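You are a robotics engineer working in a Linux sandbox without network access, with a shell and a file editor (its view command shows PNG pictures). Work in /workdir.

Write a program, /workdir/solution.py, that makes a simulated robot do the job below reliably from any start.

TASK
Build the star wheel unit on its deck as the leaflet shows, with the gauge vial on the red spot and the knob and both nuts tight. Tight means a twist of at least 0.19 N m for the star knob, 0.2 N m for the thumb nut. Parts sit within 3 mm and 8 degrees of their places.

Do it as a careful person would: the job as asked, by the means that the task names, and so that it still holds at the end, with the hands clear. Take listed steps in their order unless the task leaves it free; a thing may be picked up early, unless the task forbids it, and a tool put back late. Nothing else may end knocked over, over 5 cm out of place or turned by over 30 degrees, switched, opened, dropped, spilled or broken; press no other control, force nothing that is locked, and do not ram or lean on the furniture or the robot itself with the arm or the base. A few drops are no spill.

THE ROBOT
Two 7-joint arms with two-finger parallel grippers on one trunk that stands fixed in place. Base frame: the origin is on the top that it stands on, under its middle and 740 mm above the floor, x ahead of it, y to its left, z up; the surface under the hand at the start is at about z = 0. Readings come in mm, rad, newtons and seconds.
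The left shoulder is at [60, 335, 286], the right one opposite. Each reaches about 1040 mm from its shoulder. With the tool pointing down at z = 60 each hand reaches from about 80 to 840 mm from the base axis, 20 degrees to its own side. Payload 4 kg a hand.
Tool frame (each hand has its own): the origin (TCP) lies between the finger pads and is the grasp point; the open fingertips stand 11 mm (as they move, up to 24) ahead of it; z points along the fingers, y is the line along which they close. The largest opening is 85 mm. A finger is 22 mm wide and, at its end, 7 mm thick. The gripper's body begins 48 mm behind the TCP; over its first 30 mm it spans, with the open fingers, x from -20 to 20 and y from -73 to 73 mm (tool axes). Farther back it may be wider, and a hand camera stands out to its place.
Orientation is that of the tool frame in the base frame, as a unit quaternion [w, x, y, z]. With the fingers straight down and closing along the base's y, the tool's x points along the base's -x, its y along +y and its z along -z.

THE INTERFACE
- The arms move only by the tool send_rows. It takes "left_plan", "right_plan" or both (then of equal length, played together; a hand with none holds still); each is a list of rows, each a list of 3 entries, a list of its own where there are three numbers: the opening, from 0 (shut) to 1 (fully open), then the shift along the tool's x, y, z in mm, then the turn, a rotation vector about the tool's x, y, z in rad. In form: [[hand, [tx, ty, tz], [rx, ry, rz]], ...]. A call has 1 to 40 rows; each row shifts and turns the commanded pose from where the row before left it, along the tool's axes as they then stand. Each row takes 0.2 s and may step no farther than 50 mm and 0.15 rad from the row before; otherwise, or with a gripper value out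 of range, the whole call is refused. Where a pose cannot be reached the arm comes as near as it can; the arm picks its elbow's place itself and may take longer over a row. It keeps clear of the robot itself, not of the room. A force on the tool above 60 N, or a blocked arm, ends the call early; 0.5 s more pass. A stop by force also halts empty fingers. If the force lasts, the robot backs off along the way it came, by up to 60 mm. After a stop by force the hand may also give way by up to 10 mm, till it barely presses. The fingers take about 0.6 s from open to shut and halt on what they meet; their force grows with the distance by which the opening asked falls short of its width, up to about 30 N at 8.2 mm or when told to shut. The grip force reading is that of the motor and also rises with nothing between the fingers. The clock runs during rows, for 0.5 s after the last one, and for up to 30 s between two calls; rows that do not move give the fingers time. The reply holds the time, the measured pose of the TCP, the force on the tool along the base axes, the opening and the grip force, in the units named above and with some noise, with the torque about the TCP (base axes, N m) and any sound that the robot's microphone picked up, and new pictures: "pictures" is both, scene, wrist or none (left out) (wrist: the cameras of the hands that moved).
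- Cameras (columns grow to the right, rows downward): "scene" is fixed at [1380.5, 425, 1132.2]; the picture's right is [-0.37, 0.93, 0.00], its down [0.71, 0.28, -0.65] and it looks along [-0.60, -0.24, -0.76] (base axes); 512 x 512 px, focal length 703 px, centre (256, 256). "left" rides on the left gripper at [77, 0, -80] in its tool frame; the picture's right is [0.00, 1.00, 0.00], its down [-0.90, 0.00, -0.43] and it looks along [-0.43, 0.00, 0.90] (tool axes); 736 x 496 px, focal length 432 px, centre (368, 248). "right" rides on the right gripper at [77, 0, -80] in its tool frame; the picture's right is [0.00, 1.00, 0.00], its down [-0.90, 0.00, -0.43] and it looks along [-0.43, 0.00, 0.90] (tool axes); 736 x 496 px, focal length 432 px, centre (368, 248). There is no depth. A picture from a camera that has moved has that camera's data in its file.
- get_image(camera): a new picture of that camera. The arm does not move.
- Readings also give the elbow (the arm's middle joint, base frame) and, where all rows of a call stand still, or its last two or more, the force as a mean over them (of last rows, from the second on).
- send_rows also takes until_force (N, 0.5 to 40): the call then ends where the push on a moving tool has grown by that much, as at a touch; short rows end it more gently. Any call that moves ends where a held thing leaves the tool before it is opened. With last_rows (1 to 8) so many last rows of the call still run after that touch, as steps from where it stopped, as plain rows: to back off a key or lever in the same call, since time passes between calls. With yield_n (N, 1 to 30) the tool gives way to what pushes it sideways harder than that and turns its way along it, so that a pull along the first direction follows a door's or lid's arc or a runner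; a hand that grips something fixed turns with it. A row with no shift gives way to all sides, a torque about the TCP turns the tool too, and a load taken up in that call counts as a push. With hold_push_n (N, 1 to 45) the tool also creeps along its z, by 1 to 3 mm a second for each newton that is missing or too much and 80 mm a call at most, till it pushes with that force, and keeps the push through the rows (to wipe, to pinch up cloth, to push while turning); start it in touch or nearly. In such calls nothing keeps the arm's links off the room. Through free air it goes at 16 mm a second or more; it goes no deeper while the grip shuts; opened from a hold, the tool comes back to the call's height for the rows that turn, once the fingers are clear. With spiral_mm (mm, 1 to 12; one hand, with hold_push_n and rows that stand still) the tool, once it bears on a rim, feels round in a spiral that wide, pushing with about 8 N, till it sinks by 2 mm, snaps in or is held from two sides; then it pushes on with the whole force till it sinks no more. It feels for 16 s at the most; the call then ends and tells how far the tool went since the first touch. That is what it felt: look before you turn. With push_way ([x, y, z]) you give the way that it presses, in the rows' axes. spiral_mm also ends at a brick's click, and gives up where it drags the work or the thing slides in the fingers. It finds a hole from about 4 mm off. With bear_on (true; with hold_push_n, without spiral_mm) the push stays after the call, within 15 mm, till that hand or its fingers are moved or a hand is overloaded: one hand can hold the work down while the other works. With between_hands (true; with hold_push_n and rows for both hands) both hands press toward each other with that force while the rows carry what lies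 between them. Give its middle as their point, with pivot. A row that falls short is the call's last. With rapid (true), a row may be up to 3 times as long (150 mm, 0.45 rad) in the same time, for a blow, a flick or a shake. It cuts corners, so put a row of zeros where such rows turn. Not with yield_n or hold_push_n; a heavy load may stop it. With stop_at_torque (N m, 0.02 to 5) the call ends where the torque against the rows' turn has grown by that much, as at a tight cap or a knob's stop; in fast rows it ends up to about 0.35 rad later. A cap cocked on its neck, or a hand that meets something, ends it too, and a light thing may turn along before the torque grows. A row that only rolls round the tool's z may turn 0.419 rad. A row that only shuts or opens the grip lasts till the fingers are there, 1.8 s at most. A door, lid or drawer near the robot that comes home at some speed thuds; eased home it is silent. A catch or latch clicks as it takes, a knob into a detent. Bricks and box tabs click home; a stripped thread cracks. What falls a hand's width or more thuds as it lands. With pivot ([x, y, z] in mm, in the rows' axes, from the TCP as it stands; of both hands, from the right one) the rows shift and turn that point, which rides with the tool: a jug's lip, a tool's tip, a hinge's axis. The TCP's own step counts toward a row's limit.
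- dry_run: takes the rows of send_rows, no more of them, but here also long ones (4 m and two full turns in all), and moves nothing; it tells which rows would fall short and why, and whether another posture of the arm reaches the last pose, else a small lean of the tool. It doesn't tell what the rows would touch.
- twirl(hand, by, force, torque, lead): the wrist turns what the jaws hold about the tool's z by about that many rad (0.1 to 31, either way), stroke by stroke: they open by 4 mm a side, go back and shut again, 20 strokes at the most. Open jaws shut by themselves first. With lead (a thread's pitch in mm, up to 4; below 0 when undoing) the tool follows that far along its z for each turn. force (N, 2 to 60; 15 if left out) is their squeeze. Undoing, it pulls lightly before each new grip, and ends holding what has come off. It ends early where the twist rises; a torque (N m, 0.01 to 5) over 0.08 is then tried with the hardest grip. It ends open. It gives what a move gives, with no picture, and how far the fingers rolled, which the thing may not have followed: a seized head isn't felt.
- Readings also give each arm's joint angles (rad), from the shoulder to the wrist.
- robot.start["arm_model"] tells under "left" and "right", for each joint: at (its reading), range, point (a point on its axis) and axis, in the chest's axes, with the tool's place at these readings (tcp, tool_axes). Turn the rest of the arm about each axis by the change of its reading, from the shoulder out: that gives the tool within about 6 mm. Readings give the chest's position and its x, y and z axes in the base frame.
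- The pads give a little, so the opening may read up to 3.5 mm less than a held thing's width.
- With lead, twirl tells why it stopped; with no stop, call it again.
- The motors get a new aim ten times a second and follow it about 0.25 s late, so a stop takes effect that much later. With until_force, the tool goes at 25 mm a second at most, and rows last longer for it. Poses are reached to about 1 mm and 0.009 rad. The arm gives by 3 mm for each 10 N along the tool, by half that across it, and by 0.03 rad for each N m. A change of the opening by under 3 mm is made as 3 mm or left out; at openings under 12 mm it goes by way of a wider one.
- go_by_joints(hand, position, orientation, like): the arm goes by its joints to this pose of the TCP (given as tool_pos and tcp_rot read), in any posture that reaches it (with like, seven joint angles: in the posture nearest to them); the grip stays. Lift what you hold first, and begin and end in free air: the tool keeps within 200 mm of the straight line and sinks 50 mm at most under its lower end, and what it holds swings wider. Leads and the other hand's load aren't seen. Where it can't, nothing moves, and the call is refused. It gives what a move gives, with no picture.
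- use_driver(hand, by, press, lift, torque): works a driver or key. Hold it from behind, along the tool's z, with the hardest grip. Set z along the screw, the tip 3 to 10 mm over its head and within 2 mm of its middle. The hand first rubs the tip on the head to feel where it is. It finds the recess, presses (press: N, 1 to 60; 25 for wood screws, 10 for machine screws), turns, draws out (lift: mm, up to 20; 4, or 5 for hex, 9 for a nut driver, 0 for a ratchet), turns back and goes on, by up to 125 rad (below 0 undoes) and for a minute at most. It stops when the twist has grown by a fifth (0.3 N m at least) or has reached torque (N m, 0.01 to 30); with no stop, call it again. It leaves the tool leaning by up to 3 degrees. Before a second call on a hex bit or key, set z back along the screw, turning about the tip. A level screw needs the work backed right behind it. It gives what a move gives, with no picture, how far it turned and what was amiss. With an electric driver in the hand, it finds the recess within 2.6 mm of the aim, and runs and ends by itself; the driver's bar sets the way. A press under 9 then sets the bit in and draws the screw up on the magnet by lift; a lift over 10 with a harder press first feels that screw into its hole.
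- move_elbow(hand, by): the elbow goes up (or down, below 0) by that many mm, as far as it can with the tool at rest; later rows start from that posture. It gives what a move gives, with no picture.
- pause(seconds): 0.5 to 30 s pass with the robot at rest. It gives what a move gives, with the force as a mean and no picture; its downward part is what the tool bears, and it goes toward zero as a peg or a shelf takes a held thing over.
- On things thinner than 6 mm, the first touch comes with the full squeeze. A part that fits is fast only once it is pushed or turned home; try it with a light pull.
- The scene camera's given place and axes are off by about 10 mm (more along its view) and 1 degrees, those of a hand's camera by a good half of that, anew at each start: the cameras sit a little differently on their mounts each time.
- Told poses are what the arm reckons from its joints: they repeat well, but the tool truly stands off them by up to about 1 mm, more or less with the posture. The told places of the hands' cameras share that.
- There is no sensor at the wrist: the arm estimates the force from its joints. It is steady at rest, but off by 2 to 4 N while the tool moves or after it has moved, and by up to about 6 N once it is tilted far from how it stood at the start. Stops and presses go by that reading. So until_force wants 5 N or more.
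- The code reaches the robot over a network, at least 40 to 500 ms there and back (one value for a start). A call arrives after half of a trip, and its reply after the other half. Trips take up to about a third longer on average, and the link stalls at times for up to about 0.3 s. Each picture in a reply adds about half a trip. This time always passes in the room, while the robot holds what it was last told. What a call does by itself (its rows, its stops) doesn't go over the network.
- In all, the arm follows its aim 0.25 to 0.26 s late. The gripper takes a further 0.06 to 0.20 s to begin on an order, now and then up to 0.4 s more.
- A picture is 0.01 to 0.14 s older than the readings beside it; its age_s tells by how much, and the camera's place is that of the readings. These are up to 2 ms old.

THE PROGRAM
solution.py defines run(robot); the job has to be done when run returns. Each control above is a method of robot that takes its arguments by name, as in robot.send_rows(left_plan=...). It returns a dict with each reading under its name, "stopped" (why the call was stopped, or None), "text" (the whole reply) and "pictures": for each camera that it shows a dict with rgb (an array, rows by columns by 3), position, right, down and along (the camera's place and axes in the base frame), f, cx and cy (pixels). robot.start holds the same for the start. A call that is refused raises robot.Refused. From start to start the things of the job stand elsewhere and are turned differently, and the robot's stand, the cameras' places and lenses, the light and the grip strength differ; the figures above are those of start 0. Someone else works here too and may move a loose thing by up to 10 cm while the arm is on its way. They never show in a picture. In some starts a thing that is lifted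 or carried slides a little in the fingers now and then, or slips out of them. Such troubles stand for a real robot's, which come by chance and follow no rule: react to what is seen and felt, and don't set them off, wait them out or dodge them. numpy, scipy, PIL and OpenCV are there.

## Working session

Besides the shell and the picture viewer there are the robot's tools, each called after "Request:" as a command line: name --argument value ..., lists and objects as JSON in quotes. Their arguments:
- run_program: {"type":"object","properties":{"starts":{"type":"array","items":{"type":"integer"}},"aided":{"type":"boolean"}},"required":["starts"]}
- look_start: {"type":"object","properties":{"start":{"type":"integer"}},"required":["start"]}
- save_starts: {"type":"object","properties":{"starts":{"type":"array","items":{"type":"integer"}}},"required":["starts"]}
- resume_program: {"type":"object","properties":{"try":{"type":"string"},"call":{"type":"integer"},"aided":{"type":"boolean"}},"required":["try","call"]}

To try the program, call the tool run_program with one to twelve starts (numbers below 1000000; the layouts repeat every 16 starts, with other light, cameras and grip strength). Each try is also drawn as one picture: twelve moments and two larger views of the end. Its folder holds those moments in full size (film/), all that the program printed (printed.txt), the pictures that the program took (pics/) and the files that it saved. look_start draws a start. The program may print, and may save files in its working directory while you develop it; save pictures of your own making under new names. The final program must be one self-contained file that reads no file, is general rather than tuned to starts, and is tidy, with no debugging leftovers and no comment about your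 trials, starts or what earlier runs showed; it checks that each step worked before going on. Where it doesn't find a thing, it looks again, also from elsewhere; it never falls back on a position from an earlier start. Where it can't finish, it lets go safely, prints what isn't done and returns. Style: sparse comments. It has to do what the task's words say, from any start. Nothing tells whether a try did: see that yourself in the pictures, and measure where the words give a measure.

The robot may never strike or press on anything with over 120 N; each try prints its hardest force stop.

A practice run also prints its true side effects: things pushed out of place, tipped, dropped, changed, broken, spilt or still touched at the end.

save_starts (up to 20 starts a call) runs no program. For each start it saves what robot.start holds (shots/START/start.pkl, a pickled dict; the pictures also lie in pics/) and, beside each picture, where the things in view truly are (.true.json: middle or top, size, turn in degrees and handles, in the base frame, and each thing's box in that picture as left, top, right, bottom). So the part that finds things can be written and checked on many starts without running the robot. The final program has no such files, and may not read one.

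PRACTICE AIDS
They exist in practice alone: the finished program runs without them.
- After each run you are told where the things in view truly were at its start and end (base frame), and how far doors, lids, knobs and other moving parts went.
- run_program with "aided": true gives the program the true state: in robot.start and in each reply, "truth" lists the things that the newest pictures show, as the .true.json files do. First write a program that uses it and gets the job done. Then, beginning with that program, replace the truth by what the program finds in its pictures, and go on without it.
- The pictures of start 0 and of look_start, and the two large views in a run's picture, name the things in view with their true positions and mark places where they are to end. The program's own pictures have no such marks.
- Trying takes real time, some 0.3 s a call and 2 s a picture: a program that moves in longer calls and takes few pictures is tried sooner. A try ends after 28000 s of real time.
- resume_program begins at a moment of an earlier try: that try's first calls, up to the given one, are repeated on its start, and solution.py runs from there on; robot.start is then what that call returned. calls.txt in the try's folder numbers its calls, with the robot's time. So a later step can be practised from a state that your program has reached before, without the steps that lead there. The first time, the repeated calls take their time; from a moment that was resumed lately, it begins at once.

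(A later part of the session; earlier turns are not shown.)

```bash
cd /workdir; cat src/c_parts.py
```

```text
# ---------------------------------------------------------------- finding the parts

ON_BENCH = (4, 4, 0.05, 0.0005, 0.0005, 0.08)
ON_SEAT = (0.5, 0.5, 2.5, 0.01, 0.01, 0.03)
ASKEW = (6, 6, 10, 0.15, 0.15, 0.08)


def hidden_by(cylinders, points, eye):
    """Whether the upright cylinders stand between each point and the eye."""
    rays = eye - points
    rays /= np.linalg.norm(rays, axis=1, keepdims=True)
    x, y, z = (points[:, None] + rays[:, None] * np.arange(2.0, 110, 3)[:, None]).T[..., None]
    cx, cy, radius, bottom, top = np.array(cylinders, float).T
    return (((x - cx) ** 2 + (y - cy) ** 2 < radius ** 2) & (z > bottom) & (z < top)).any((0, 2))


def hole_edges(kind):
    return np.vstack([level_edges(hole, kind.height - 0.6) for hole in kind.holes] or [np.zeros((0, 6))])


def visible_edges(kind, pose, eye):
    """The edges of a part that can be seen from eye, in the part's frame."""
    eye = apply(inverse(pose), eye)
    rows = [hole_edges(kind)]
    for outline, bottom, top, flare in kind.layers:
        facing = ((eye[:2] - outline[:, :2]) * outline[:, 2:]).sum(1) > 0
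        wide = np.c_[outline[:, :2] + flare * outline[:, 2:], outline[:, 2:]]
        rows += [level_edges(outline[facing | (eye[2] > top)], top),
                 level_edges(wide[facing | (eye[2] < bottom)][::2], bottom)]
        radii = np.hypot(*wide[:, :2].T)
        if np.ptp(radii) < 0.01 and np.hypot(*eye[:2]) > 2 * radii[0]:
            for side in (-1, 1):
                angle = np.arctan2(eye[1], eye[0]) + side * np.arccos(radii[0] / np.hypot(*eye[:2]))
                rows.append([(*polar(radii[0], angle), z, 0, 0, 1) for z in np.arange(bottom + 2, top - 1, 2.5)])
    edges = np.vstack(rows)
    return edges[~hidden_by(np.array(kind.solids) + (0, 0, -2, 0.8, -0.8), edges[:, :3], eye)]


def edge_agreement(view, poses, edges, shrink=1):
    """For each of many poses, how well the edges follow those of the picture, shrunk so many times."""
    cosine, sine = view.directions(shrink)
    pixels, ahead = (view.project(points @ poses[:, :3, :3].transpose(0, 2, 1) + poses[:, None, :3, 3])
                     for points in (edges[:, :3], edges[:, :3] + 0.1 * edges[:, 3:]))
    angles = 2 * np.arctan2(*(ahead - pixels).T[::-1]).T
    pixels = (pixels + 0.5) / shrink - 0.5
    return -(sample(cosine, pixels) * np.cos(angles) + sample(sine, pixels) * np.sin(angles)).mean(1)


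def robust_step(misses, start):
    """The numbers near 0 that bring most of the misses to 0, for misses that are about linear near start."""
    first, unit = misses(start), np.eye(len(start))
    slopes = np.array([(misses(start + 0.01 * step) - first) / 0.01 for step in unit]).T
    first, x = first - slopes @ start, start
    for scale in (1.5, 1.0, 0.7, 0.5, 0.5, 0.5, 0.5, 0.5):
        trusted = slopes.T / (1 + ((first + slopes @ x) / scale) ** 2)
        x = np.linalg.solve(trusted @ slopes + 0.36 * unit, -trusted @ first)
    return x


def fit_part(views, kind, pose, spread=ON_BENCH, axes=None, reaches=(2.5, 1.5, 1.0), blockers=(), edges=None):
    """Draws the part's edges onto those in the pictures; gives the pose and the share of edges that agree.

    The pose may change by about spread (three shifts, three turns) along axes, which are level unless given.
    """
    axes = frame(pose[:3, 3]) if axes is None else axes
    local, x = inverse(axes) @ pose, np.zeros(6)

    def moved(x):
        return axes @ twist(x * spread) @ local

    def misses(x):
        now = moved(x)
        return np.concatenate([((view.project(apply(now, points)) - pixels) * across).sum(1) / blur
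                               for view, points, pixels, across, blur in found])

    for reach in reaches:
        found, weights, count, now = [], [], 0, moved(x)
        for view in views:
            shown = visible_edges(kind, now, view.eye) if edges is None else edges
            if len(blockers) and len(shown):
                shown = shown[~hidden_by(blockers, apply(now, shown[:, :3]), view.eye)]
            if len(shown):
                scale = view.f / np.linalg.norm(apply(now, (kind.grip_x, 0, kind.height)) - view.eye)
                pixels, across, weight, seen = find_edges(view, now, shown, max(2, reach * scale))
                found.append((view, shown[:, :3], pixels, across, max(1, 0.4 * scale)))
                weights.append(weight)
                count += seen.sum()
        if count < 15:
            return pose, 0.0
        weights = np.concatenate(weights)
        x = robust_step(lambda x: misses(x) * weights, x)
    return moved(x), weights[np.abs(misses(x)) < 0.75].sum() / count


def hue_at(view, kind, pose, z):
    pixels = view.project(apply(pose, np.c_[kind.face, np.full(len(kind.face), z)]))
    pixels = pixels[view.shows(pixels)]
    if len(pixels) < 3:
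        return None
    colour = np.median(sample(view.image, pixels[None])[0], 0) / view.grey
    red, green, blue = colour / (colour.max() + 0.15)
    tints = {"red": red - max(green, blue) - 0.3, "green": green - max(red, blue) - 0.08,
             "blue": blue - max(red, green) - 0.16, "yellow": min(red, green) - blue - 0.15, "grey": 0}
    return max(tints, key=tints.get)


def turn_to_holes(views, kind, pose):
    """Settles the turn that the outline of a wheel or of the guide leaves open, by its holes."""
    if kind not in (WHITE, BLUE, GUIDE):
        return pose
    turns = np.linspace(-0.15, 0.15, 61) if kind is GUIDE else (0, PI / 4)
    poses = np.array([pose @ flat(yaw=turn) for turn in turns])
    return poses[np.argmax(sum(edge_agreement(view, poses, hole_edges(kind), view.shrink_for(pose[:3, 3], 0.7))
                               for view in views))]


def sightings(view, kind, plane, half, count=6):
    """Where on the plane, within half of its origin, a picture seems to show a part of this kind; with scores."""
    if kind is VIAL:
        found, centre = [], plane[:3, 3]
        shifts = np.mgrid[-16:16.1:1.0, -16:16.1:1.0, 0:1].reshape(3, -1).T
        for pixel, _ in blobs((redness(view.image / view.grey) > 0.42) & (view.open > 0), 150):
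            guess = flat(*view.on_plane(pixel, centre[2] + 45)[0, :2], centre[2])
            if np.abs(guess[:2, 3] - centre[:2]).max() < half + 16:
                poses = np.array([shifted(guess, shift) for shift in shifts])
                edges = visible_edges(kind, guess, view.eye)
                scores = edge_agreement(view, poses, edges, view.shrink_for(guess[:3, 3], 0.7))
                found.append((poses[scores.argmax()], scores.max()))
        return found
    outline, _, top, _ = kind.layers[0]
    size = np.hypot(*outline[:, :2].T).max()
    step = 1.0 if size < 30 else 2.0 if size < 100 else 3.0
    if top == kind.height:
        outline = np.vstack([outline, *kind.holes])
    yaws = np.linspace(0, kind.period, 1 + int(kind.period * min(size, 85) / step / 1.4), endpoint=False)
    found = best_matches(view, plane @ flat(z=top), half, step, outline - (kind.grip_x, 0, 0, 0), yaws, count, 0.2)
    found = [(pose @ flat(-kind.grip_x, 0, -top), score) for pose, score in found]
    return [(pose, score) for pose, score in found if hue_at(view, kind, pose, top) == kind.hue]


def in_sight(view, kind, pose):
    """The share of the part's top outline that lies open to view."""
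    outline, _, top, _ = kind.layers[0]
    return view.shows(view.project(apply(pose, level_edges(outline, top)[:, :3]))).mean()


def rated(views, kind, pose, spread=ON_BENCH):
    """An upright part fitted to the pictures, with a score from its outline and its holes that is near 1 at best."""
    pose, _ = fit_part(views, kind, pose, spread, reaches=(2.5,))
    pose, share = fit_part(views, kind, turn_to_holes(views, kind, pose), spread)
    outline, _, top, _ = kind.layers[0]
    agreements = []
    for edges in (level_edges(outline, top), hole_edges(kind)):
        seen = [(view, edges[view.shows(view.project(apply(pose, edges[:, :3])))]) for view in views]
        seen = [edge_agreement(view, pose[None], shown, view.shrink_for(pose[:3, 3], 0.7))[0]
                for view, shown in seen if len(shown) > 7]
        agreements += [np.mean(seen)] if seen else []
    return Part(kind, pose, (2 * min(agreements, default=0) + share) / 3)


def find_parts(views, kind, centre, half, exposed=0.7, guesses=()):
    """Upright parts of one kind that the pictures agree on, the surest first."""
    seen = [item for view in views for item in sightings(view, kind, flat(*centre), half)]
    seen.sort(key=lambda item: -item[1])
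    parts = []
    for pose in [*guesses, *(pose for pose, score in seen[:12] if score > 0.6 * seen[0][1])]:
        point = apply(pose, (kind.grip_x, 0, 0))
        good = [view for view in views if in_sight(view, kind, pose) > exposed]
        known = any(np.linalg.norm(point - part.grip_point) < (6 if part.score > 0.6 else 1.5) for part in parts)
        if good and not known:
            parts.append(rated(good, kind, pose))
    distinct = []
    for part in sorted(parts, key=lambda part: -part.score):
        if all(np.linalg.norm(part.grip_point - other.grip_point) > kind.width - 2 for other in distinct):
            distinct.append(part)
    return distinct


def find_askew(views, kind, centre, half):
    """The best fit of a squat part at any height and slant; it scores less than an equal fit on a level top."""
    slants = [(lean, 2 * PI * k / count) for lean, count in ((0, 1), (0.2, 6), (0.45, 10)) for k in range(count)]
    planes = [flat(*centre[:2], z + 40 * lean, way) @ frame(rotation=rot_y(lean))
              for lean, way in slants for z in (5, 25, 45)]
    seen = sorted((item for plane in planes for item in sightings(views[0], kind, plane, half, 1)),
                  key=lambda item: -item[1])
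    parts = [Part(kind, flat(*centre))]
    for pose, _ in seen[:6]:
        for some in (views[:1], views):
            axes = flat(*Part(kind, pose).middle)
            pose, _ = fit_part(some, kind, pose, ASKEW, axes, (4, 4, 2.5, 1.5))
        parts.append(rated(views, kind, pose, ASKEW))
    best = max((part for part in parts if part.upright), key=lambda part: part.score)
    return replace(best, score=best.score - 0.1)


def busy_places(view, kind, centre, half, count=5):
    """Where near centre the picture has the most edges within the size of a part of this kind."""
    step, raised = 1.5, flat(*centre) @ flat(z=min(kind.width, kind.height) / 2)
    image, valid = view.plan(raised, half, step)
    if not valid.any():
        return []
    edges = np.hypot(*direction_field(image, cv2.erode(valid, np.ones((3, 3))))) ** 2
    near, wide = (cv2.GaussianBlur(edges, (0, 0), k * kind.size / step) for k in (0.3, 0.9))
    busy, places = near - wide, []
    while len(places) < count and busy.max() > 0.03:
        row, column = np.unravel_index(busy.argmax(), busy.shape)
        places.append(centre + (np.array([column, row, len(busy) // 2]) - len(busy) // 2) * step)
        cv2.circle(busy, (int(column), int(row)), int(0.8 * kind.size / step), 0, -1)
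    return places


def sketch(kind, pose, eye, rays):
    """A made-up picture of a round part, with its outline, its faces and holes, and shading across its sides."""
    eye, rays = apply(inverse(pose), eye), rays @ pose[:3, :3] + 1e-9
    image, nearest = np.zeros(rays.shape, np.float32), np.inf
    a, b = (rays[..., :2] ** 2).sum(-1), rays[..., :2] @ eye[:2]
    for i, (_, _, radius, bottom, top) in enumerate(kind.solids):
        root = np.sqrt(np.maximum(b ** 2 - a * (eye[:2] @ eye[:2] - radius ** 2), 0))
        ends = np.sort((np.array([bottom, top]) - eye[2]) / rays[..., 2:])
        enter = np.maximum((-b - root) / a, ends[..., 0])
        hit = enter < np.minimum(np.minimum((root - b) / a, ends[..., 1]), nearest)
        x, y, z = np.moveaxis(eye + rays * enter[..., None], -1, 0)
        side = enter > ends[..., 0]
        face = ~side & ((np.hypot(x, y) > kind.bore) | (z > 1) & (not kind.holes))
        shade = side * (x * eye[1] - y * eye[0]) / np.hypot(*eye[:2]) * 6 / kind.size
        image[hit] = np.dstack([np.full(x.shape, 3 + 2 * i), 4 * face, shade])[hit]
        nearest = np.where(hit, enter, nearest)
    return image


def likeness(view, kind, poses, middle):
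    """For each pose, how like its sketch the picture is at the best place near middle, and that place; or None."""
    def directions(relief, valid):
        field = np.dstack(direction_field((relief + 10) ** 2, valid))
        return cv2.GaussianBlur(field * np.linalg.norm(field, axis=2, keepdims=True), (0, 0), 2.3)

    step, half, play = kind.size / 44, 35, 18
    ahead = (middle - view.eye) / np.linalg.norm(middle - view.eye)
    right = np.cross(view.pose[:3, 1], ahead)
    right /= np.linalg.norm(right)
    plane = frame(middle, np.array([right, np.cross(ahead, right), ahead]).T)
    image, valid = view.plan(plane, (half + play + 0.5) * step, step)
    if valid[half:-half, half:-half].mean() < 0.6:
        return None
    relief = np.sqrt(image + 10) / 3
    seen = directions(relief - cv2.GaussianBlur(relief, (0, 0), 6), valid)
    cells, rows, clear = np.arange(-half, half + 1) * step, [], valid.astype(np.float32)
    rays = apply(plane, np.dstack(np.meshgrid(cells, cells, 0))) - view.eye
    for pose in poses:
        drawn = directions(sketch(kind, pose, view.eye, rays), np.ones(rays.shape[:2], np.uint8))
        weight = (drawn ** 2).sum(2)
        shown = cv2.matchTemplate(clear, weight / weight.sum(), cv2.TM_CCORR)
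        scores = cv2.matchTemplate(seen, drawn, cv2.TM_CCORR_NORMED) / np.sqrt(np.maximum(shown, 0.7))
        _, score, _, cell = cv2.minMaxLoc(scores)
        own = Part(kind, pose).middle
        pixel = view.project(own + plane[:3, :2] @ np.subtract(cell, play) * step)
        rows.append((score, *view.on_plane(pixel, own[2])[0, :2]))
    return np.array(rows)


def identify(views, kind, place):
    """A part of this kind near place, upright or tumbled as the pictures suit best, with a score near 1 at best."""
    leans = kind.leans if kind.period else (0, *kind.leans)
    poses = [flat(*place, yaw) @ resting(kind, lean, 0) for lean in leans
             for yaw in (np.arange(36) * PI / 18 if 0 < lean < PI else (0,))]
    seen = [likeness(view, kind, poses, place + UP * kind.width / 2) for view in views]
    seen = [rows for rows in seen if rows is not None]
    if not seen:
        return Part(kind, poses[0])
    scores, *spots = np.mean(seen, 0).T
    scores -= 0.04 * np.maximum(np.hypot(*np.std(seen, 0).T[1:]) - 2.5, 0)
    best = scores.argmax()
    pose = shifted(poses[best], np.r_[np.array(spots)[:, best] - place[:2], 0])
    tinted = any(hue_at(view, kind, pose, kind.height / 2) == kind.hue for view in views)
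    return Part(kind, pose, scores[best] * (1 if tinted else 0.6))


class Hold:
    """A part between the fingers, followed by the edges that it showed when it was gripped."""

    def __init__(self, view, part, along):
        def pinch(pose):
            return Part(part.kind, pose @ flat(yaw=along)).pinch

        self.part, self.kind, self.width = part, part.kind, view.opening
        aside = apply(inverse(view.tool), pinch(part.pose))[1]
        pose, _ = fit_part([view], self.kind, shifted(part.pose, -aside * view.tool[:3, 1] * (1, 1, 0)))
        edges = visible_edges(self.kind, pose, view.eye)
        pixels, _, weight, _ = find_edges(view, pose, edges, 2.5)
        points = apply(pose, edges[:, :3])
        depth = (points - view.eye) @ view.pose[:3, 2:3]
        points += ((pixels - view.project(points)) * depth / view.f) @ view.pose[:3, :2].T
        self.edges = np.c_[apply(inverse(pose), points), edges[:, 3:]][weight > 0.6]
        self.pose = inverse(view.tool) @ pose
        self.pads = inverse(pose) @ frame(pinch(pose), rot_z(heading_and_tilt(view.tool)[0]))

    def update(self, view, blockers=()):
        """Finds how the part lies in the fingers now, and gives the share of its edges that agree."""
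        def fitted(pose, spread, reaches):
            spread = (spread, 0.3, spread, 0.005, 0.015 * spread, 0.015 * spread * (self.kind.period > 0))
            return fit_part([view], self.kind, pose, spread, pose @ self.pads, reaches, blockers, self.edges)

        before = view.tool @ self.pose
        pose, share = fitted(before, 0.25, (0.6, 0.6))
        if share < 0.85 and len(self.edges) > 15:
            axes = before @ self.pads
            slides = np.mgrid[-9:9.1:1.0, -13:4.1:1.0, -0.42:0.43:0.03].reshape(3, -1).T
            poses = np.tile(np.eye(4), (len(slides), 1, 1))
            poses[:, [0, 2], 3] = slides[:, :2]
            poses[:, :3, :3] = Rotation.from_rotvec(slides[:, 2:] * (0, 1, 0)).as_matrix()
            poses = axes @ poses @ inverse(self.pads)
            scores = edge_agreement(view, poses, self.edges[::1 + len(self.edges) // 120], 3)
            scores -= 0.002 * np.linalg.norm(slides * (1, 1, 30), axis=1)
            bests = [np.where(slides[:, 1] // 3 == depth, scores, -1).argmax() for depth in range(-4, 1)]
            for start in (before, *poses[sorted(bests, key=lambda i: -scores[i])]):
                other, other_share = fitted(start, 2.0, (1.5, 1.0, 0.6))
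                if other_share > share + 0.08:
                    pose, share = other, other_share
        if share > 0.6:
            self.pose = inverse(view.tool) @ pose
        return share
```

```bash
cd /workdir; sed -n 1,300p src/d_arm.py
```

```text
# ---------------------------------------------------------------- the arms

UPPER_ARM, FOREARM, WRIST_TO_TCP, LINK_RADIUS = 420.8, 314.4, 309.5, 52.0
ELBOW_SWING = 100.0     # for each rad that the wrist turns
FULL_OPENING = 85.0


def between(start, goal, step, turn=0.13):
    """Poses along the straight way from start (left out) to goal."""
    spin = Rotation.from_matrix(start[:3, :3].T @ goal[:3, :3]).as_rotvec()
    way = goal[:3, 3] - start[:3, 3]
    count = int(max(1, np.ceil(np.linalg.norm(way) / step), np.ceil(np.linalg.norm(spin) / turn)))
    return [frame(start[:3, 3] + way * k, start[:3, :3] @ Rotation.from_rotvec(spin * k).as_matrix())
            for k in np.arange(1, count + 1) / count]


class Arm:
    def __init__(self, robot, side):
        self.robot, self.side = robot, side
        self.sign = 1 if side == "left" else -1
        self.shoulder = np.array(robot.start["chest position"]) + (*robot.start["arm_model"][side]["point"][0][:2], 0)
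        self.parking = frame(self.shoulder + (470, 0, 165), aim(0, 0.3))
        self.grip = FULL_OPENING
        self.take(robot.start)
        self.goal = self.pose
        self.mount = inverse(self.pose) @ camera_pose(robot.start["pictures"][side])
        self.deck = self.hold = None

    def take(self, reply):
        self.reply = reply
        w, x, y, z = reply[self.side + "_tcp_rot"]
        self.pose = frame(reply[self.side + "_tool_pos"], Rotation.from_quat([x, y, z, w]).as_matrix())
        self.opening = reply[self.side + "_opening"]
        self.joints = np.array(reply[self.side + "_joint angles"])
        self.elbow = np.array(reply[self.side + "_elbow"])
        return reply

    def bearing(self, point):
        return np.arctan2(*(point[:2] - self.shoulder[:2])[::-1])

    def posture(self, pose):
        """Joint angles with the elbow on top, how well they keep off their limits, the elbow and the wrist."""
        wrist = pose[:3, 3] - WRIST_TO_TCP * pose[:3, 2]
        way = wrist - self.shoulder
        length, bearing = np.linalg.norm(way), self.bearing(wrist)
        bend = np.arccos(np.clip((length ** 2 - UPPER_ARM ** 2 - FOREARM ** 2) / (2 * UPPER_ARM * FOREARM), -1, 1))
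        lean = np.arccos(way[2] / length) - np.arctan2(FOREARM * np.sin(bend), UPPER_ARM + FOREARM * np.cos(bend))
        rest = (rot_z(bearing) @ rot_y(lean + bend)).T @ pose[:3, :3] @ rot_z(PI)
        swing, nod = np.arctan2(rest[1, 2], rest[0, 2]), np.arccos(np.clip(rest[2, 2], -1, 1))
        roll = np.arctan2(rest[2, 1], -rest[2, 0])
        joints = np.array([-bearing * self.sign, lean, 0, bend, swing * self.sign, nod, roll * self.sign])
        slack = min(lean - 0.02, (724 - length) / 100, 2.44 - bend, rest[0, 2] - 0.17, 1.95 - nod,
                    2.6 - abs(roll), 2.2 - abs(bearing))
        return joints, slack, self.shoulder + rot_z(bearing) @ rot_y(lean) @ UP * UPPER_ARM, wrist

    def link_spheres(self, pose):
        """Spheres round the links, wider at the elbow, which swings aside as the tool rolls."""
        _, _, elbow, wrist = self.posture(pose)
        along = np.linspace(0, 1, 7)[:, None]
        centres = np.vstack([wrist + along[1:] * (elbow - wrist), elbow + along[1:-2] * (self.shoulder - elbow)])
        return np.c_[centres, LINK_RADIUS + 25 * np.r_[along[1:], 1 - along[1:-2]]]

    def elbow_astray(self):
        return np.linalg.norm(self.elbow - self.posture(self.pose)[2])

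    def flipped(self):
        """Whether the shoulder or the wrist has gone over into its mirrored posture."""
        return self.joints[1] < -0.1 or self.joints[5] < 0

    def centre_elbow(self):
        for _ in range(3):
            if self.elbow_astray() > 25:
                self.take(self.robot.move_elbow(hand=self.side, by=150))

    def unfold(self):
        """Rises, and goes by the joints to the parking place."""
        self.move(shifted(self.goal, UP * max(0, 380 - self.goal[2, 3])))
        x, y, z, w = Rotation.from_matrix(self.parking[:3, :3]).as_quat()
        with suppress(self.robot.Refused):
            self.take(self.robot.go_by_joints(hand=self.side, position=self.parking[:3, 3].tolist(),
                                              orientation=[w, x, y, z], like=self.posture(self.parking)[0].tolist()))
        self.goal = self.pose

    def follow(self, poses, **options):
        """Sends the poses as rows, and tells whether they all ran."""
        for first in range(0, len(poses), 40):
            rows = []
            for pose in poses[first:first + 40]:
                step = inverse(self.goal) @ pose
                rows.append([float(np.clip(self.grip / FULL_OPENING, 0, 1)), step[:3, 3].tolist(),
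                             Rotation.from_matrix(step[:3, :3]).as_rotvec().tolist()])
                self.goal = pose
            reply = self.take(self.robot.send_rows(**{self.side + "_plan": rows}, **options))
            arrived = not reply["stopped"] and np.linalg.norm(self.pose[:3, 3] - self.goal[:3, 3]) < 4.5
            if not arrived:
                self.goal = self.pose
            if self.hold and self.opening < self.hold.width / 2:
                part, self.hold = self.hold.part, None
                raise part.lose(self.pose[:3, 3], "slipped out of the fingers")
            if not arrived:
                return False
        return True

    def move(self, goal, step=25, **options):
        return self.follow(between(self.goal, goal, step), **options)

    def settle(self, goal, step=25):
        """Moves to goal and takes out what the arm falls short by."""
        arrived = self.move(goal, step)
        for _ in range(3):
            miss = inverse(self.pose) @ goal
            if np.linalg.norm(miss[:3, 3]) < 0.45 and Rotation.from_matrix(miss[:3, :3]).magnitude() < 0.006:
                break
            self.goal = self.pose
            arrived = self.move(goal)
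        return arrived

    def feel_in(self):
        """Presses down and feels round in a spiral till the held part sinks in."""
        self.follow([self.goal] * 3, hold_push_n=7, spiral_mm=4, push_way=(-self.goal[2, :3]).tolist())

    def unroll(self):
        """Rolls the tool back to the middle of its range."""
        guess = -1.3 * self.sign * self.joints[6]
        turn = guess + wrap(-self.sign * self.posture(self.pose)[0][6] - guess)
        return self.follow([self.goal @ flat(yaw=turn * k) for k in np.linspace(0, 1, int(abs(turn) / 0.3) + 2)[1:]])

        self.grip = opening
        self.follow([self.goal])

    def twirl(self, by, force, torque, lead):
        """Turns what stands between the fingers, and tells whether the twist rose to that torque."""
        reply = self.take(self.robot.twirl(hand=self.side, by=by, force=force, torque=torque, lead=lead))
        self.goal, self.grip = self.pose, self.opening
        return "twist" in (reply["stopped"] or "")

    def shape(self):
        """Spheres round the hand and what it holds."""
        if self.hold:
            return np.vstack([hand_spheres(self.opening), load_spheres(self.hold.kind, self.hold.pose)])
        return np.vstack([hand_spheres(self.opening), hand_spheres(self.grip)])

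    def look(self):
        self.follow([self.goal], pictures="wrist")
        return View(self.reply["pictures"][self.side], self.pose, self.mount, self.opening)


class Room:
    """What is known to stand around, and ways through it for one arm while the other is parked."""

    def __init__(self, arms):
        self.arms = arms
        self.deck = self.leaflet = self.ground = None
        self.parts, self.obstacles = [], []

    def posts(self):
        """The shaft and the studs, as upright cylinders."""
        if self.deck is None:
            return []
        shaft = self.deck[:2, 3]
        return ([(*shaft, 11, 0, DECK_TOP + 66), (*shaft, 5, 0, DECK_TOP + SHAFT_TOP)] +
                [(*apply(self.deck, (*stud, 0))[:2], 5, 0, DECK_TOP + STUD_TOP) for stud in STUDS])

    def cylinders(self, leave_out, wary=False):
        rows = [(0, 0, 75, 0, 900), (-60, 0, 90, 0, 900)] + [(*arm.shoulder[:2], 52, 0, 240) for arm in self.arms]
        rows += self.posts() + self.obstacles
        for part in self.parts:
            if part not in leave_out:
                rows += list(part.cylinders())
                if wary and part.kind is VIAL and not part.fitted:
                    rows.append((*part.pose[:2, 3], 115, 0, VIAL.height))
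        return np.array(rows, float)

    def blockers(self, part):
        """What may hide the part from a camera."""
        return self.cylinders([part])[4:] + (0, 0, -1, 1, -1)

    def missing(self):
        """The kind of each part that is not known yet."""
        return [kind for kind, count in STOCK.items()
                for _ in range(count - sum(part.kind is kind for part in self.parts))]

    def part_on(self, seat):
        return next((part for part in self.parts if part.fitted and part.kind is seat.kind
                     and apart(part.pose, self.deck @ seat.pose) < 10), None)

    def done(self, seat):
        part = self.part_on(seat)
        return part is not None and (part.tight or not part.kind.pitch)

    def tops(self):
        """The middles and half sizes of the flat tops above the bench."""
        known = [part for part in self.parts if not part.lost]
        stack = [part.pose[2, 3] + part.kind.height for part in known if apart(part.pose, self.deck) < 5
                 and part.kind is not GUIDE]
        tops = [(apply(self.deck, (25, 0, 0)), 130)] + [(np.r_[self.deck[:2, 3], z], 25) for z in sorted(stack)[-1:]]
        return tops + [(apply(part.pose, (part.kind.grip_x, 0, part.kind.layers[0][2])), 90)
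                       for part in known if part.kind in KEYED]

    def bears(self, point, stray):
        """Whether the stray part could rest at that point, with something under it and nothing in its way."""
        core = min(stray.kind.width, stray.kind.height) / 2
        spheres = np.array([(*point, stray.kind.width / 4), (*(point + core * UP), core - 3)])
        under, within = self.gaps(spheres, None, [stray])
        return within > 0 and (under < 0 or point[2] < 5)

    def off_wall(self, points):
        """The least distance to the wall, which stands behind the leaflet and behind both shoulders."""
        if self.leaflet is None:
            return np.full(np.shape(points)[:-1], 1000.0)
        to_leaflet = inverse(self.leaflet)
        behind = max([LEAFLET_DEPTH + 30] + [100 - apply(to_leaflet, arm.shoulder)[0] for arm in self.arms])
        return apply(to_leaflet, points)[..., 0] + behind

    def gaps(self, spheres, arm, leave_out=(), wary=False):
        """For each sphere, the distance to the nearest thing above the bench."""
        centres, radii = spheres[:, :3], spheres[:, 3]
        posts = self.cylinders(leave_out, wary)
        out = np.hypot(centres[:, :1] - posts[:, 0], centres[:, 1:2] - posts[:, 1]) - posts[:, 2]
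        over = np.maximum(centres[:, 2:] - posts[:, 4], posts[:, 3] - centres[:, 2:])
        gaps = [(np.hypot(np.maximum(out, 0), np.maximum(over, 0)) + np.minimum(np.maximum(out, over), 0)).min(1)]
        if self.deck is not None:
            x, y, z = apply(inverse(self.deck), centres).T
            out = [np.maximum(DECK_BOX[0] - x, x - DECK_BOX[1]), np.abs(y) - DECK_BOX[3], z]
            gaps.append(np.linalg.norm(np.maximum(out, 0), axis=0))
        if self.leaflet is not None:
            x, y, z = apply(inverse(self.leaflet), centres).T
            face = (x * LEAFLET_TOP + z * LEAFLET_RUN) / np.hypot(LEAFLET_TOP, LEAFLET_RUN)
            out = [np.maximum(face, z - LEAFLET_TOP), np.abs(y) - LEAFLET_HALF]
            gaps += [np.linalg.norm(np.maximum(out, 0), axis=0) - np.clip(0.1 * z, 0, 6), self.off_wall(centres)]
        for other in self.arms:
            if other is not arm:
                hand = hand_spheres(FULL_OPENING)[::3]
                body = np.vstack([np.c_[apply(other.parking, hand[:, :3]), hand[:, 3] + 25],
                                  other.link_spheres(other.parking)])
                gaps.append((np.linalg.norm(centres[:, None] - body[:, :3], axis=2) - body[:, 3] - 20).min(1))
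        return np.min(gaps, 0) - radii

    def clearance(self, arm, poses, shape, leave_out=(), wary=False, floor=False):
        """The least gap round the arm and its shape at these poses; minus infinity if one is out of reach."""
        spheres = []
        for pose in poses:
            if arm.posture(pose)[1] < -0.03:
                return -np.inf
            spheres += [np.c_[apply(pose, shape[:, :3]), shape[:, 3]], arm.link_spheres(pose)]
        spheres = np.vstack(spheres)
        gap = self.gaps(spheres, arm, leave_out, wary).min()
        return min(gap, (spheres[:, 2] - spheres[:, 3]).min() - 30) if floor else gap

    def route(self, arm, start, goal, shape, leave_out=()):
        """Legs of a clear way from start to goal: up, round the shoulder, and down. None if there is none."""
        def cylindrical(pose):
            heading, tilt = heading_and_tilt(pose)
            bearing, radius = arm.bearing(pose[:3, 3]), np.hypot(*(pose[:2, 3] - arm.shoulder[:2]))
            return np.array([bearing, radius, pose[2, 3], wrap(heading - bearing), tilt])

        def cartesian(bearing, radius, z, turn, tilt):
            return frame((*(arm.shoulder[:2] + polar(radius, bearing)), z), aim(bearing + turn, tilt))

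        def swing(a, b, bow):
            one, two = cylindrical(a), cylindrical(b)
            spans = np.abs(two - one) * (max(one[1], two[1]), 1, 1, 200, 200)
            count = int(np.hypot(np.linalg.norm(spans), 2 * bow) / 28) + 1
            poses = [a] + [cartesian(*(one + k * (two - one) + (0, bow * np.sin(PI * k), 0, 0, 0)))
                           for k in np.arange(1, count) / count] + [b]
            return [pose for pair in zip(poses, poses[1:]) for pose in between(*pair, 45, 0.145)]

        ends = min(4, *(self.clearance(arm, [pose], shape, leave_out) - 1 for pose in (start, goal)))
        if ends == -np.inf:
            return None
        best, best_gap = None, 1.5
        for wary in (True, False):
            for bow in (0, -70, 70, -150):
                for height in (0, *range(60, 200, 15), *range(200, 460, 40)):
                    if 0 < height <= min(start[2, 3], goal[2, 3]):
                        continue
                    a, b = (shifted(pose, UP * max(0, height - pose[2, 3])) for pose in (start, goal))
                    legs = [between(start, a, 30), swing(a, b, bow), between(b, goal, 25)]
                    gap = self.clearance(arm, legs[1], shape, leave_out, wary, floor=True)
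                    if gap > best_gap and self.clearance(arm, legs[0] + legs[2], shape, leave_out) >= ends:
                        best, best_gap = legs, gap + 0.5
                        if gap >= 14:
                            return legs
        return best

    def viewpoint(self, arm, target, distance, turns=(0, 0.5, -0.5, 1, -1, 1.6, -1.6),
                  tilts=(0.45, 0.25, 0.65, 0, 0.85, -0.2, 1.05)):
        """A clear pose of the tool from which its camera looks at target; None if there is none."""
        shape = hand_spheres(FULL_OPENING)
        for tilt in tilts:
            for turn in turns:
                axes = frame(rotation=aim(arm.bearing(target) + turn, tilt))
                camera = axes @ arm.mount
                pose = shifted(axes, target - distance * camera[:3, 2] - camera[:3, 3])
                if arm.posture(pose)[1] > 0 and self.clearance(arm, [pose], shape, floor=True) > 20:
                    return pose
        return None
```

```bash
cd /workdir; sed -n 301,600p src/d_arm.py
```

```text
# ---------------------------------------------------------------- grasps

TILTS = (0, 0.26, -0.26, 0.5, -0.5, 0.7, 0.85, 0.97, 1.08)
RIGHTING_TILTS = np.arange(-0.78, 1.1, 0.13)
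SIDES = {GUIDE: (PI / 2, PI), KNOB: (0, PI / 7)}        # first heading that suits the outline, and the step to the next
KEYED = {GUIDE: 2 * PI, WHITE: PI / 2, BLUE: PI / 2}    # turn between the ways in which the part fits
ALONG_GUIDE = (0, 0.25, -0.25, 0.45, -0.45)
LIFT = 40.0


def grasp_pose(kind, point, heading, tilt):
    """The tool's pose for holding a part whose grip point stands at point."""
    axes = aim(heading, tilt)
    side = 1 if tilt >= 0 else -1
    corner = axes @ (-11 * side, 0, tip_ahead(kind.width))
    inward = rot_z(heading)[:, 0] * side * 11 * max(0, 1 - abs(tilt) / 0.6)
    return frame(point + UP * kind.grip_z - inward - corner, axes)


def lowest_corner(pose, kind):
    """The height of the fingertips' lowest corner."""
    return apply(pose, [(x, 0, tip_ahead(kind.width)) for x in (-11, 11)])[:, 2].min()


def pinch_pose(part, heading, tilt):
    """The tool's pose for holding a part that lies on its side or stands on its head."""
    kind, axes = part.kind, aim(heading, tilt)
    pose = frame(part.pinch - axes[:, 2] * (tip_ahead(kind.width) - 6), axes)
    pose = shifted(pose, part.pose[:3, 2] * max(0, kind.grip_z - lowest_corner(inverse(part.pose) @ pose, kind)))
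    return shifted(pose, UP * max(0, part.grip_point[2] + 1.8 - lowest_corner(pose, kind)))


def load_spheres(kind, held):
    """Points over the underside and round the top of a part in the hand, as spheres."""
    points = []
    for x, y, radius, bottom, top in kind.solids:
        for r in np.arange(radius, 0, -14):
            rim = arc(r, count=max(4, int(r / 2.5)), centre=(x, y))[:, :2]
            points += [np.c_[rim, np.full(len(rim), z)] for z in ((bottom, top) if r == radius else (bottom,))]
    points = apply(held, np.vstack(points))
    return np.c_[points, np.zeros(len(points))]


@dataclass(eq=False)
class Seat:
    """A place for a part, in the deck's frame, and the height from which it is lowered there."""
    kind: Kind
    pose: np.ndarray
    entry: float
    on_bench: bool = False
    lean: float = 0     # in which the part is set down; None for the one that it had

    @property
    def rise(self):
        return self.entry - self.pose[2, 3]


def seats_in_order():
    def on_shaft(kind, z):
        return [Seat(kind, flat(z=z), SHAFT_TOP)]

    def on_studs(kind, z):
        return [Seat(kind, flat(*stud, z), STUD_TOP) for stud in STUDS]

    return [on_shaft(COLLAR, 0), on_shaft(WHITE, 10), on_shaft(SPACER, 32), on_shaft(BLUE, 46), on_studs(SLEEVE, 0),
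            [Seat(GUIDE, flat(z=22), STUD_TOP)], on_studs(NUT, 34), [Seat(VIAL, flat(*SPOT), 56)],
            on_shaft(DISC, 68), on_shaft(KNOB, 78)]


@dataclass
class Plan:
    arm: Arm
    part: Part
    seat: Seat
    heading: float
    tilt: float
    spare: float            # by how much the opening exceeds the part's width
    along: float = 0        # how far from the middle of its arc the guide is taken
    aside: float = 0        # how far the middle of the pads stands beside the part's
    cost: float = 0
    target: np.ndarray = None

    @property
    def rough(self):
        """Whether a tumbled part is only to be shifted, for which any grasp will do."""
        return self.seat.lean is None and not self.part.upright

    @property
    def opening(self):
        if self.rough:
            rim = load_spheres(self.part.kind, self.part.pose)[:, :3] - self.part.middle
            return 2 * np.abs(rim @ rot_z(self.heading)[:, 1]).max() + self.spare
        return self.part.kind.width + self.spare

    def grasp(self):
        """The tool's pose on the part as it now stands."""
        return shifted(self.centred_grasp(), self.aside * rot_z(self.heading)[:, 0])

    def centred_grasp(self):
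        part, heading = self.part, self.heading
        if self.rough:
            low = np.r_[part.middle[:2], part.grip_point[2] + 4.5 - part.kind.grip_z]
            return grasp_pose(part.kind, low, heading, self.tilt)
        if not part.upright:
            heading += wrap(part.axis_heading - heading, PI) * part.lying
            return pinch_pose(part, heading, self.tilt)
        pose = part.pose @ flat(yaw=self.along)
        if part.kind in SIDES:
            first, step = SIDES[part.kind]
            heading += wrap(yaw_of(pose) + first - heading, step)
        return pose @ grasp_pose(part.kind, (part.kind.grip_x, 0, 0), heading - yaw_of(pose), self.tilt)

    def hover(self):
        grasp = self.grasp()
        return shifted(grasp, UP * (self.part.cylinders()[:, 4].max() + 22 - lowest_corner(grasp, self.part.kind)))


class Planner:
    """Chooses the hand and the grasp that take a part to a place."""

    def __init__(self, room):
        self.room = room
        self.tried = []

    def repeats(self, grasp):
        """How often about this grasp has been tried."""
        return sum(apart(grasp, other) < 12 and np.linalg.norm(grasp[:3, :3] - other[:3, :3]) < 0.6
                   for other in self.tried)

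    def strain(self, arm, poses, opening, part, least, ample):
        """How unwelcome these poses are, by their gaps and joint limits; infinite if they won't do."""
        slack = min(arm.posture(pose)[1] for pose in poses)
        shape = hand_spheres(opening)
        low = apply(poses[0], shape[:, :3])[:, 2] - shape[:, 3]
        if slack < 0 or low[shape[:, 3] > 8].min() < 9 + least:
            return np.inf
        gap = self.room.clearance(arm, poses, shape, [part])
        if gap < least:
            return np.inf
        joints, _, elbow, _ = arm.posture(poses[0])
        cramped = max(0, 1 - self.room.off_wall(elbow) / 400)
        return 2 * max(0, 1 - gap / ample) + 3 * max(0, 0.25 - slack) + 0.1 * joints[6] ** 2 + 2 * cramped

    def pick_strain(self, plan, least=1.0):
        if plan.opening > FULL_OPENING + 0.5:
            return np.inf
        poses = [plan.grasp(), plan.hover(), shifted(plan.grasp(), UP * LIFT)]
        strain = self.strain(plan.arm, poses, plan.opening, plan.part, least, 14)
        unsure = plan.rough * plan.opening / 10 + 12 * abs(plan.along) + 0.3 * abs(plan.aside)
        return strain + max(1.6 * plan.tilt, -3.5 * plan.tilt) + unsure

    def place_strain(self, arm, part, held, seat, target, least):
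        release = target @ inverse(held)
        poses = [shifted(release, UP * z) for z in (3, 3 + seat.rise / 2, seat.rise + 12)]
        crowded = 0
        if seat.on_bench:
            crowded = max(0, 22 - self.room.gaps(load_spheres(part.kind, target), arm, [part]).min())
            if crowded > 14 - least:
                return np.inf
            poses.append(shifted(release, UP * 2 * LIFT))
        elif part.kind.pitch:
            if self.room.off_wall(arm.posture(release)[2]) < LINK_RADIUS + 2.2 * ELBOW_SWING:
                return np.inf
            poses += [poses[0] @ flat(yaw=turn) for turn in (-0.8, 0.8)]
        return self.strain(arm, poses, part.kind.width + 7, part, least, 14 if seat.on_bench else 5) + crowded / 5

    def placing(self, arm, part, held, seat, least=1.0):
        """The least strain of letting go of a part so held at its seat, and the part's pose there."""
        home = arm.deck @ seat.pose
        if part.kind in KEYED and not seat.on_bench:
            targets = [home @ flat(yaw=turn) for turn in np.arange(0, 6, KEYED[part.kind])]
        elif seat.lean is None:
            centred = shifted(part.pose, -np.r_[part.middle[:2], part.grip_point[2]])
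            targets = [home @ flat(yaw=k * PI / 12) @ centred for k in range(24)]
        else:
            spin = -heading_and_tilt(inverse(held))[0]
            targets = [home @ flat(yaw=k * PI / 12) @ resting(part.kind, lean, spin)
                       for lean in {seat.lean, -seat.lean} for k in range(24)]
        return min(((self.place_strain(arm, part, held, seat, target, least), target) for target in targets),
                   key=lambda item: item[0])

    def grasps(self, arm, part, seat, spare):
        kind = part.kind
        tilts = TILTS if seat.on_bench else (0,) if kind.pitch else TILTS[:3] if kind is GUIDE else TILTS
        first, step = SIDES.get(kind, (arm.bearing(part.grip_point) - yaw_of(part.pose), PI / 12))
        first += yaw_of(part.pose)
        aligned = part.lying and seat.lean is not None
        if not part.upright:
            tilts = TILTS if seat.lean is None else RIGHTING_TILTS
            first, step = part.axis_heading, PI if aligned else PI / 6
        plans = [Plan(arm, part, seat, first + turn + along, tilt, spare, along) for tilt in tilts
                 for turn in np.arange(0, 6.2, step) for along in (ALONG_GUIDE if kind is GUIDE else (0,))]
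        if aligned:
            plans = [plan for plan in plans if plan.grasp()[:3, 2] @ part.pose[:3, 2] < 0.05]
        elif seat.on_bench and spare < 10:
            plans += [replace(plan, aside=aside) for plan in plans if abs(plan.tilt) < 0.6 for aside in (-6.5, 6.5)]
        for plan in plans:
            plan.cost = self.pick_strain(plan) + 2 * self.repeats(plan.grasp())
        return [plan for plan in plans if np.isfinite(plan.cost)]

    def direct(self, part, seat, spare=16):
        """The best plan that takes the part straight to the seat, or None."""
        best, known = None, {}
        for plan in sorted((plan for arm in self.room.arms for plan in self.grasps(arm, part, seat, spare)),
                           key=lambda plan: plan.cost):
            if best and plan.cost >= best.cost:
                break
            held = inverse(plan.grasp()) @ part.pose
            key = plan.arm, plan.tilt, plan.heading if part.kind.period or part.lying else 0
            if key not in known:
                known[key] = self.placing(plan.arm, part, held, seat)
            strain, plan.target = known[key]
            plan.cost += strain
            if plan.cost < (best.cost if best else np.inf):
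                if self.room.route(plan.arm, plan.arm.parking, plan.hover(), hand_spheres(plan.opening)):
                    best = plan
        return best

    def free_seats(self, part):
        """Places on the bench within the ground that the parts took up, the freest and nearest first."""
        room, chosen = self.room, []
        places = np.mgrid[-300:301:20, -440:441:20].reshape(2, -1).T.astype(float)
        points = apply(room.deck, np.c_[places, np.full(len(places), -DECK_TOP)])
        inside = np.array([cv2.pointPolygonTest(room.ground, point[:2], True) > -10 for point in points])
        gaps = room.gaps(np.c_[points, np.full(len(points), part.kind.solids[0][2])], None, [part])
        ways = 0.1 * np.hypot(*places.T) + 0.15 * np.linalg.norm(points - part.middle, axis=1)
        for i in np.argsort(ways - np.minimum(gaps, 50)):
            if inside[i] and gaps[i] > 10 and all(np.linalg.norm(places[i] - other) > 35 for other in chosen):
                chosen.append(places[i])
        return [Seat(part.kind, flat(*place, -DECK_TOP), 15 - DECK_TOP, on_bench=True) for place in chosen]

    def relay(self, part, seat, spare):
        """A plan that puts the part down where a hand can take it on to its seat, or None."""
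        for stop in self.free_seats(part):
            plan = self.direct(part, stop, spare)
            if plan and self.direct(Part(part.kind, plan.target), seat):
                return plan
        return None

    def options(self, part, stops, lean):
        """Plans that set the part down at one of these stops, those with the wider opening first."""
        for spare in (16, 8):
            for stop in stops:
                plan = self.direct(part, replace(stop, lean=lean), spare)
                if plan:
                    yield plan

    def righting(self, part):
        """A plan that stands a tumbled part up, or else lays or shifts it to where that can be done."""
        stops = self.free_seats(part)[:48:2]
        for lean in (0 if part.lying else PI / 2, None):
            for plan in self.options(part, stops, lean):
                after = Part(part.kind, plan.target)
                if not after.lying or any(self.options(after, stops[:5], 0)):
                    return plan
        raise Trouble("no hand can stand the %s up" % part.kind.name)

    def choose(self, seats):
        """The plan for the first of these seats, with the part that suits it best."""
        parts = [part for part in self.room.parts if part.kind is seats[0].kind and not part.fitted]
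        for part in parts:
            if not part.upright:
                return self.righting(part)
        options = [[(part, self.direct(part, seat)) for part, seat in zip(order, seats)]
                   for order in permutations(parts)]
        part, plan = min(options, key=lambda option: sum(plan.cost if plan else 20 for _, plan in option))[0]
        seat = seats[0]
        plan = plan or self.direct(part, seat, 8) or self.relay(part, seat, 16) or self.relay(part, seat, 8)
        if plan is None:
            raise Trouble("no hand can take the %s to its place" % part.kind.name)
        return plan
```

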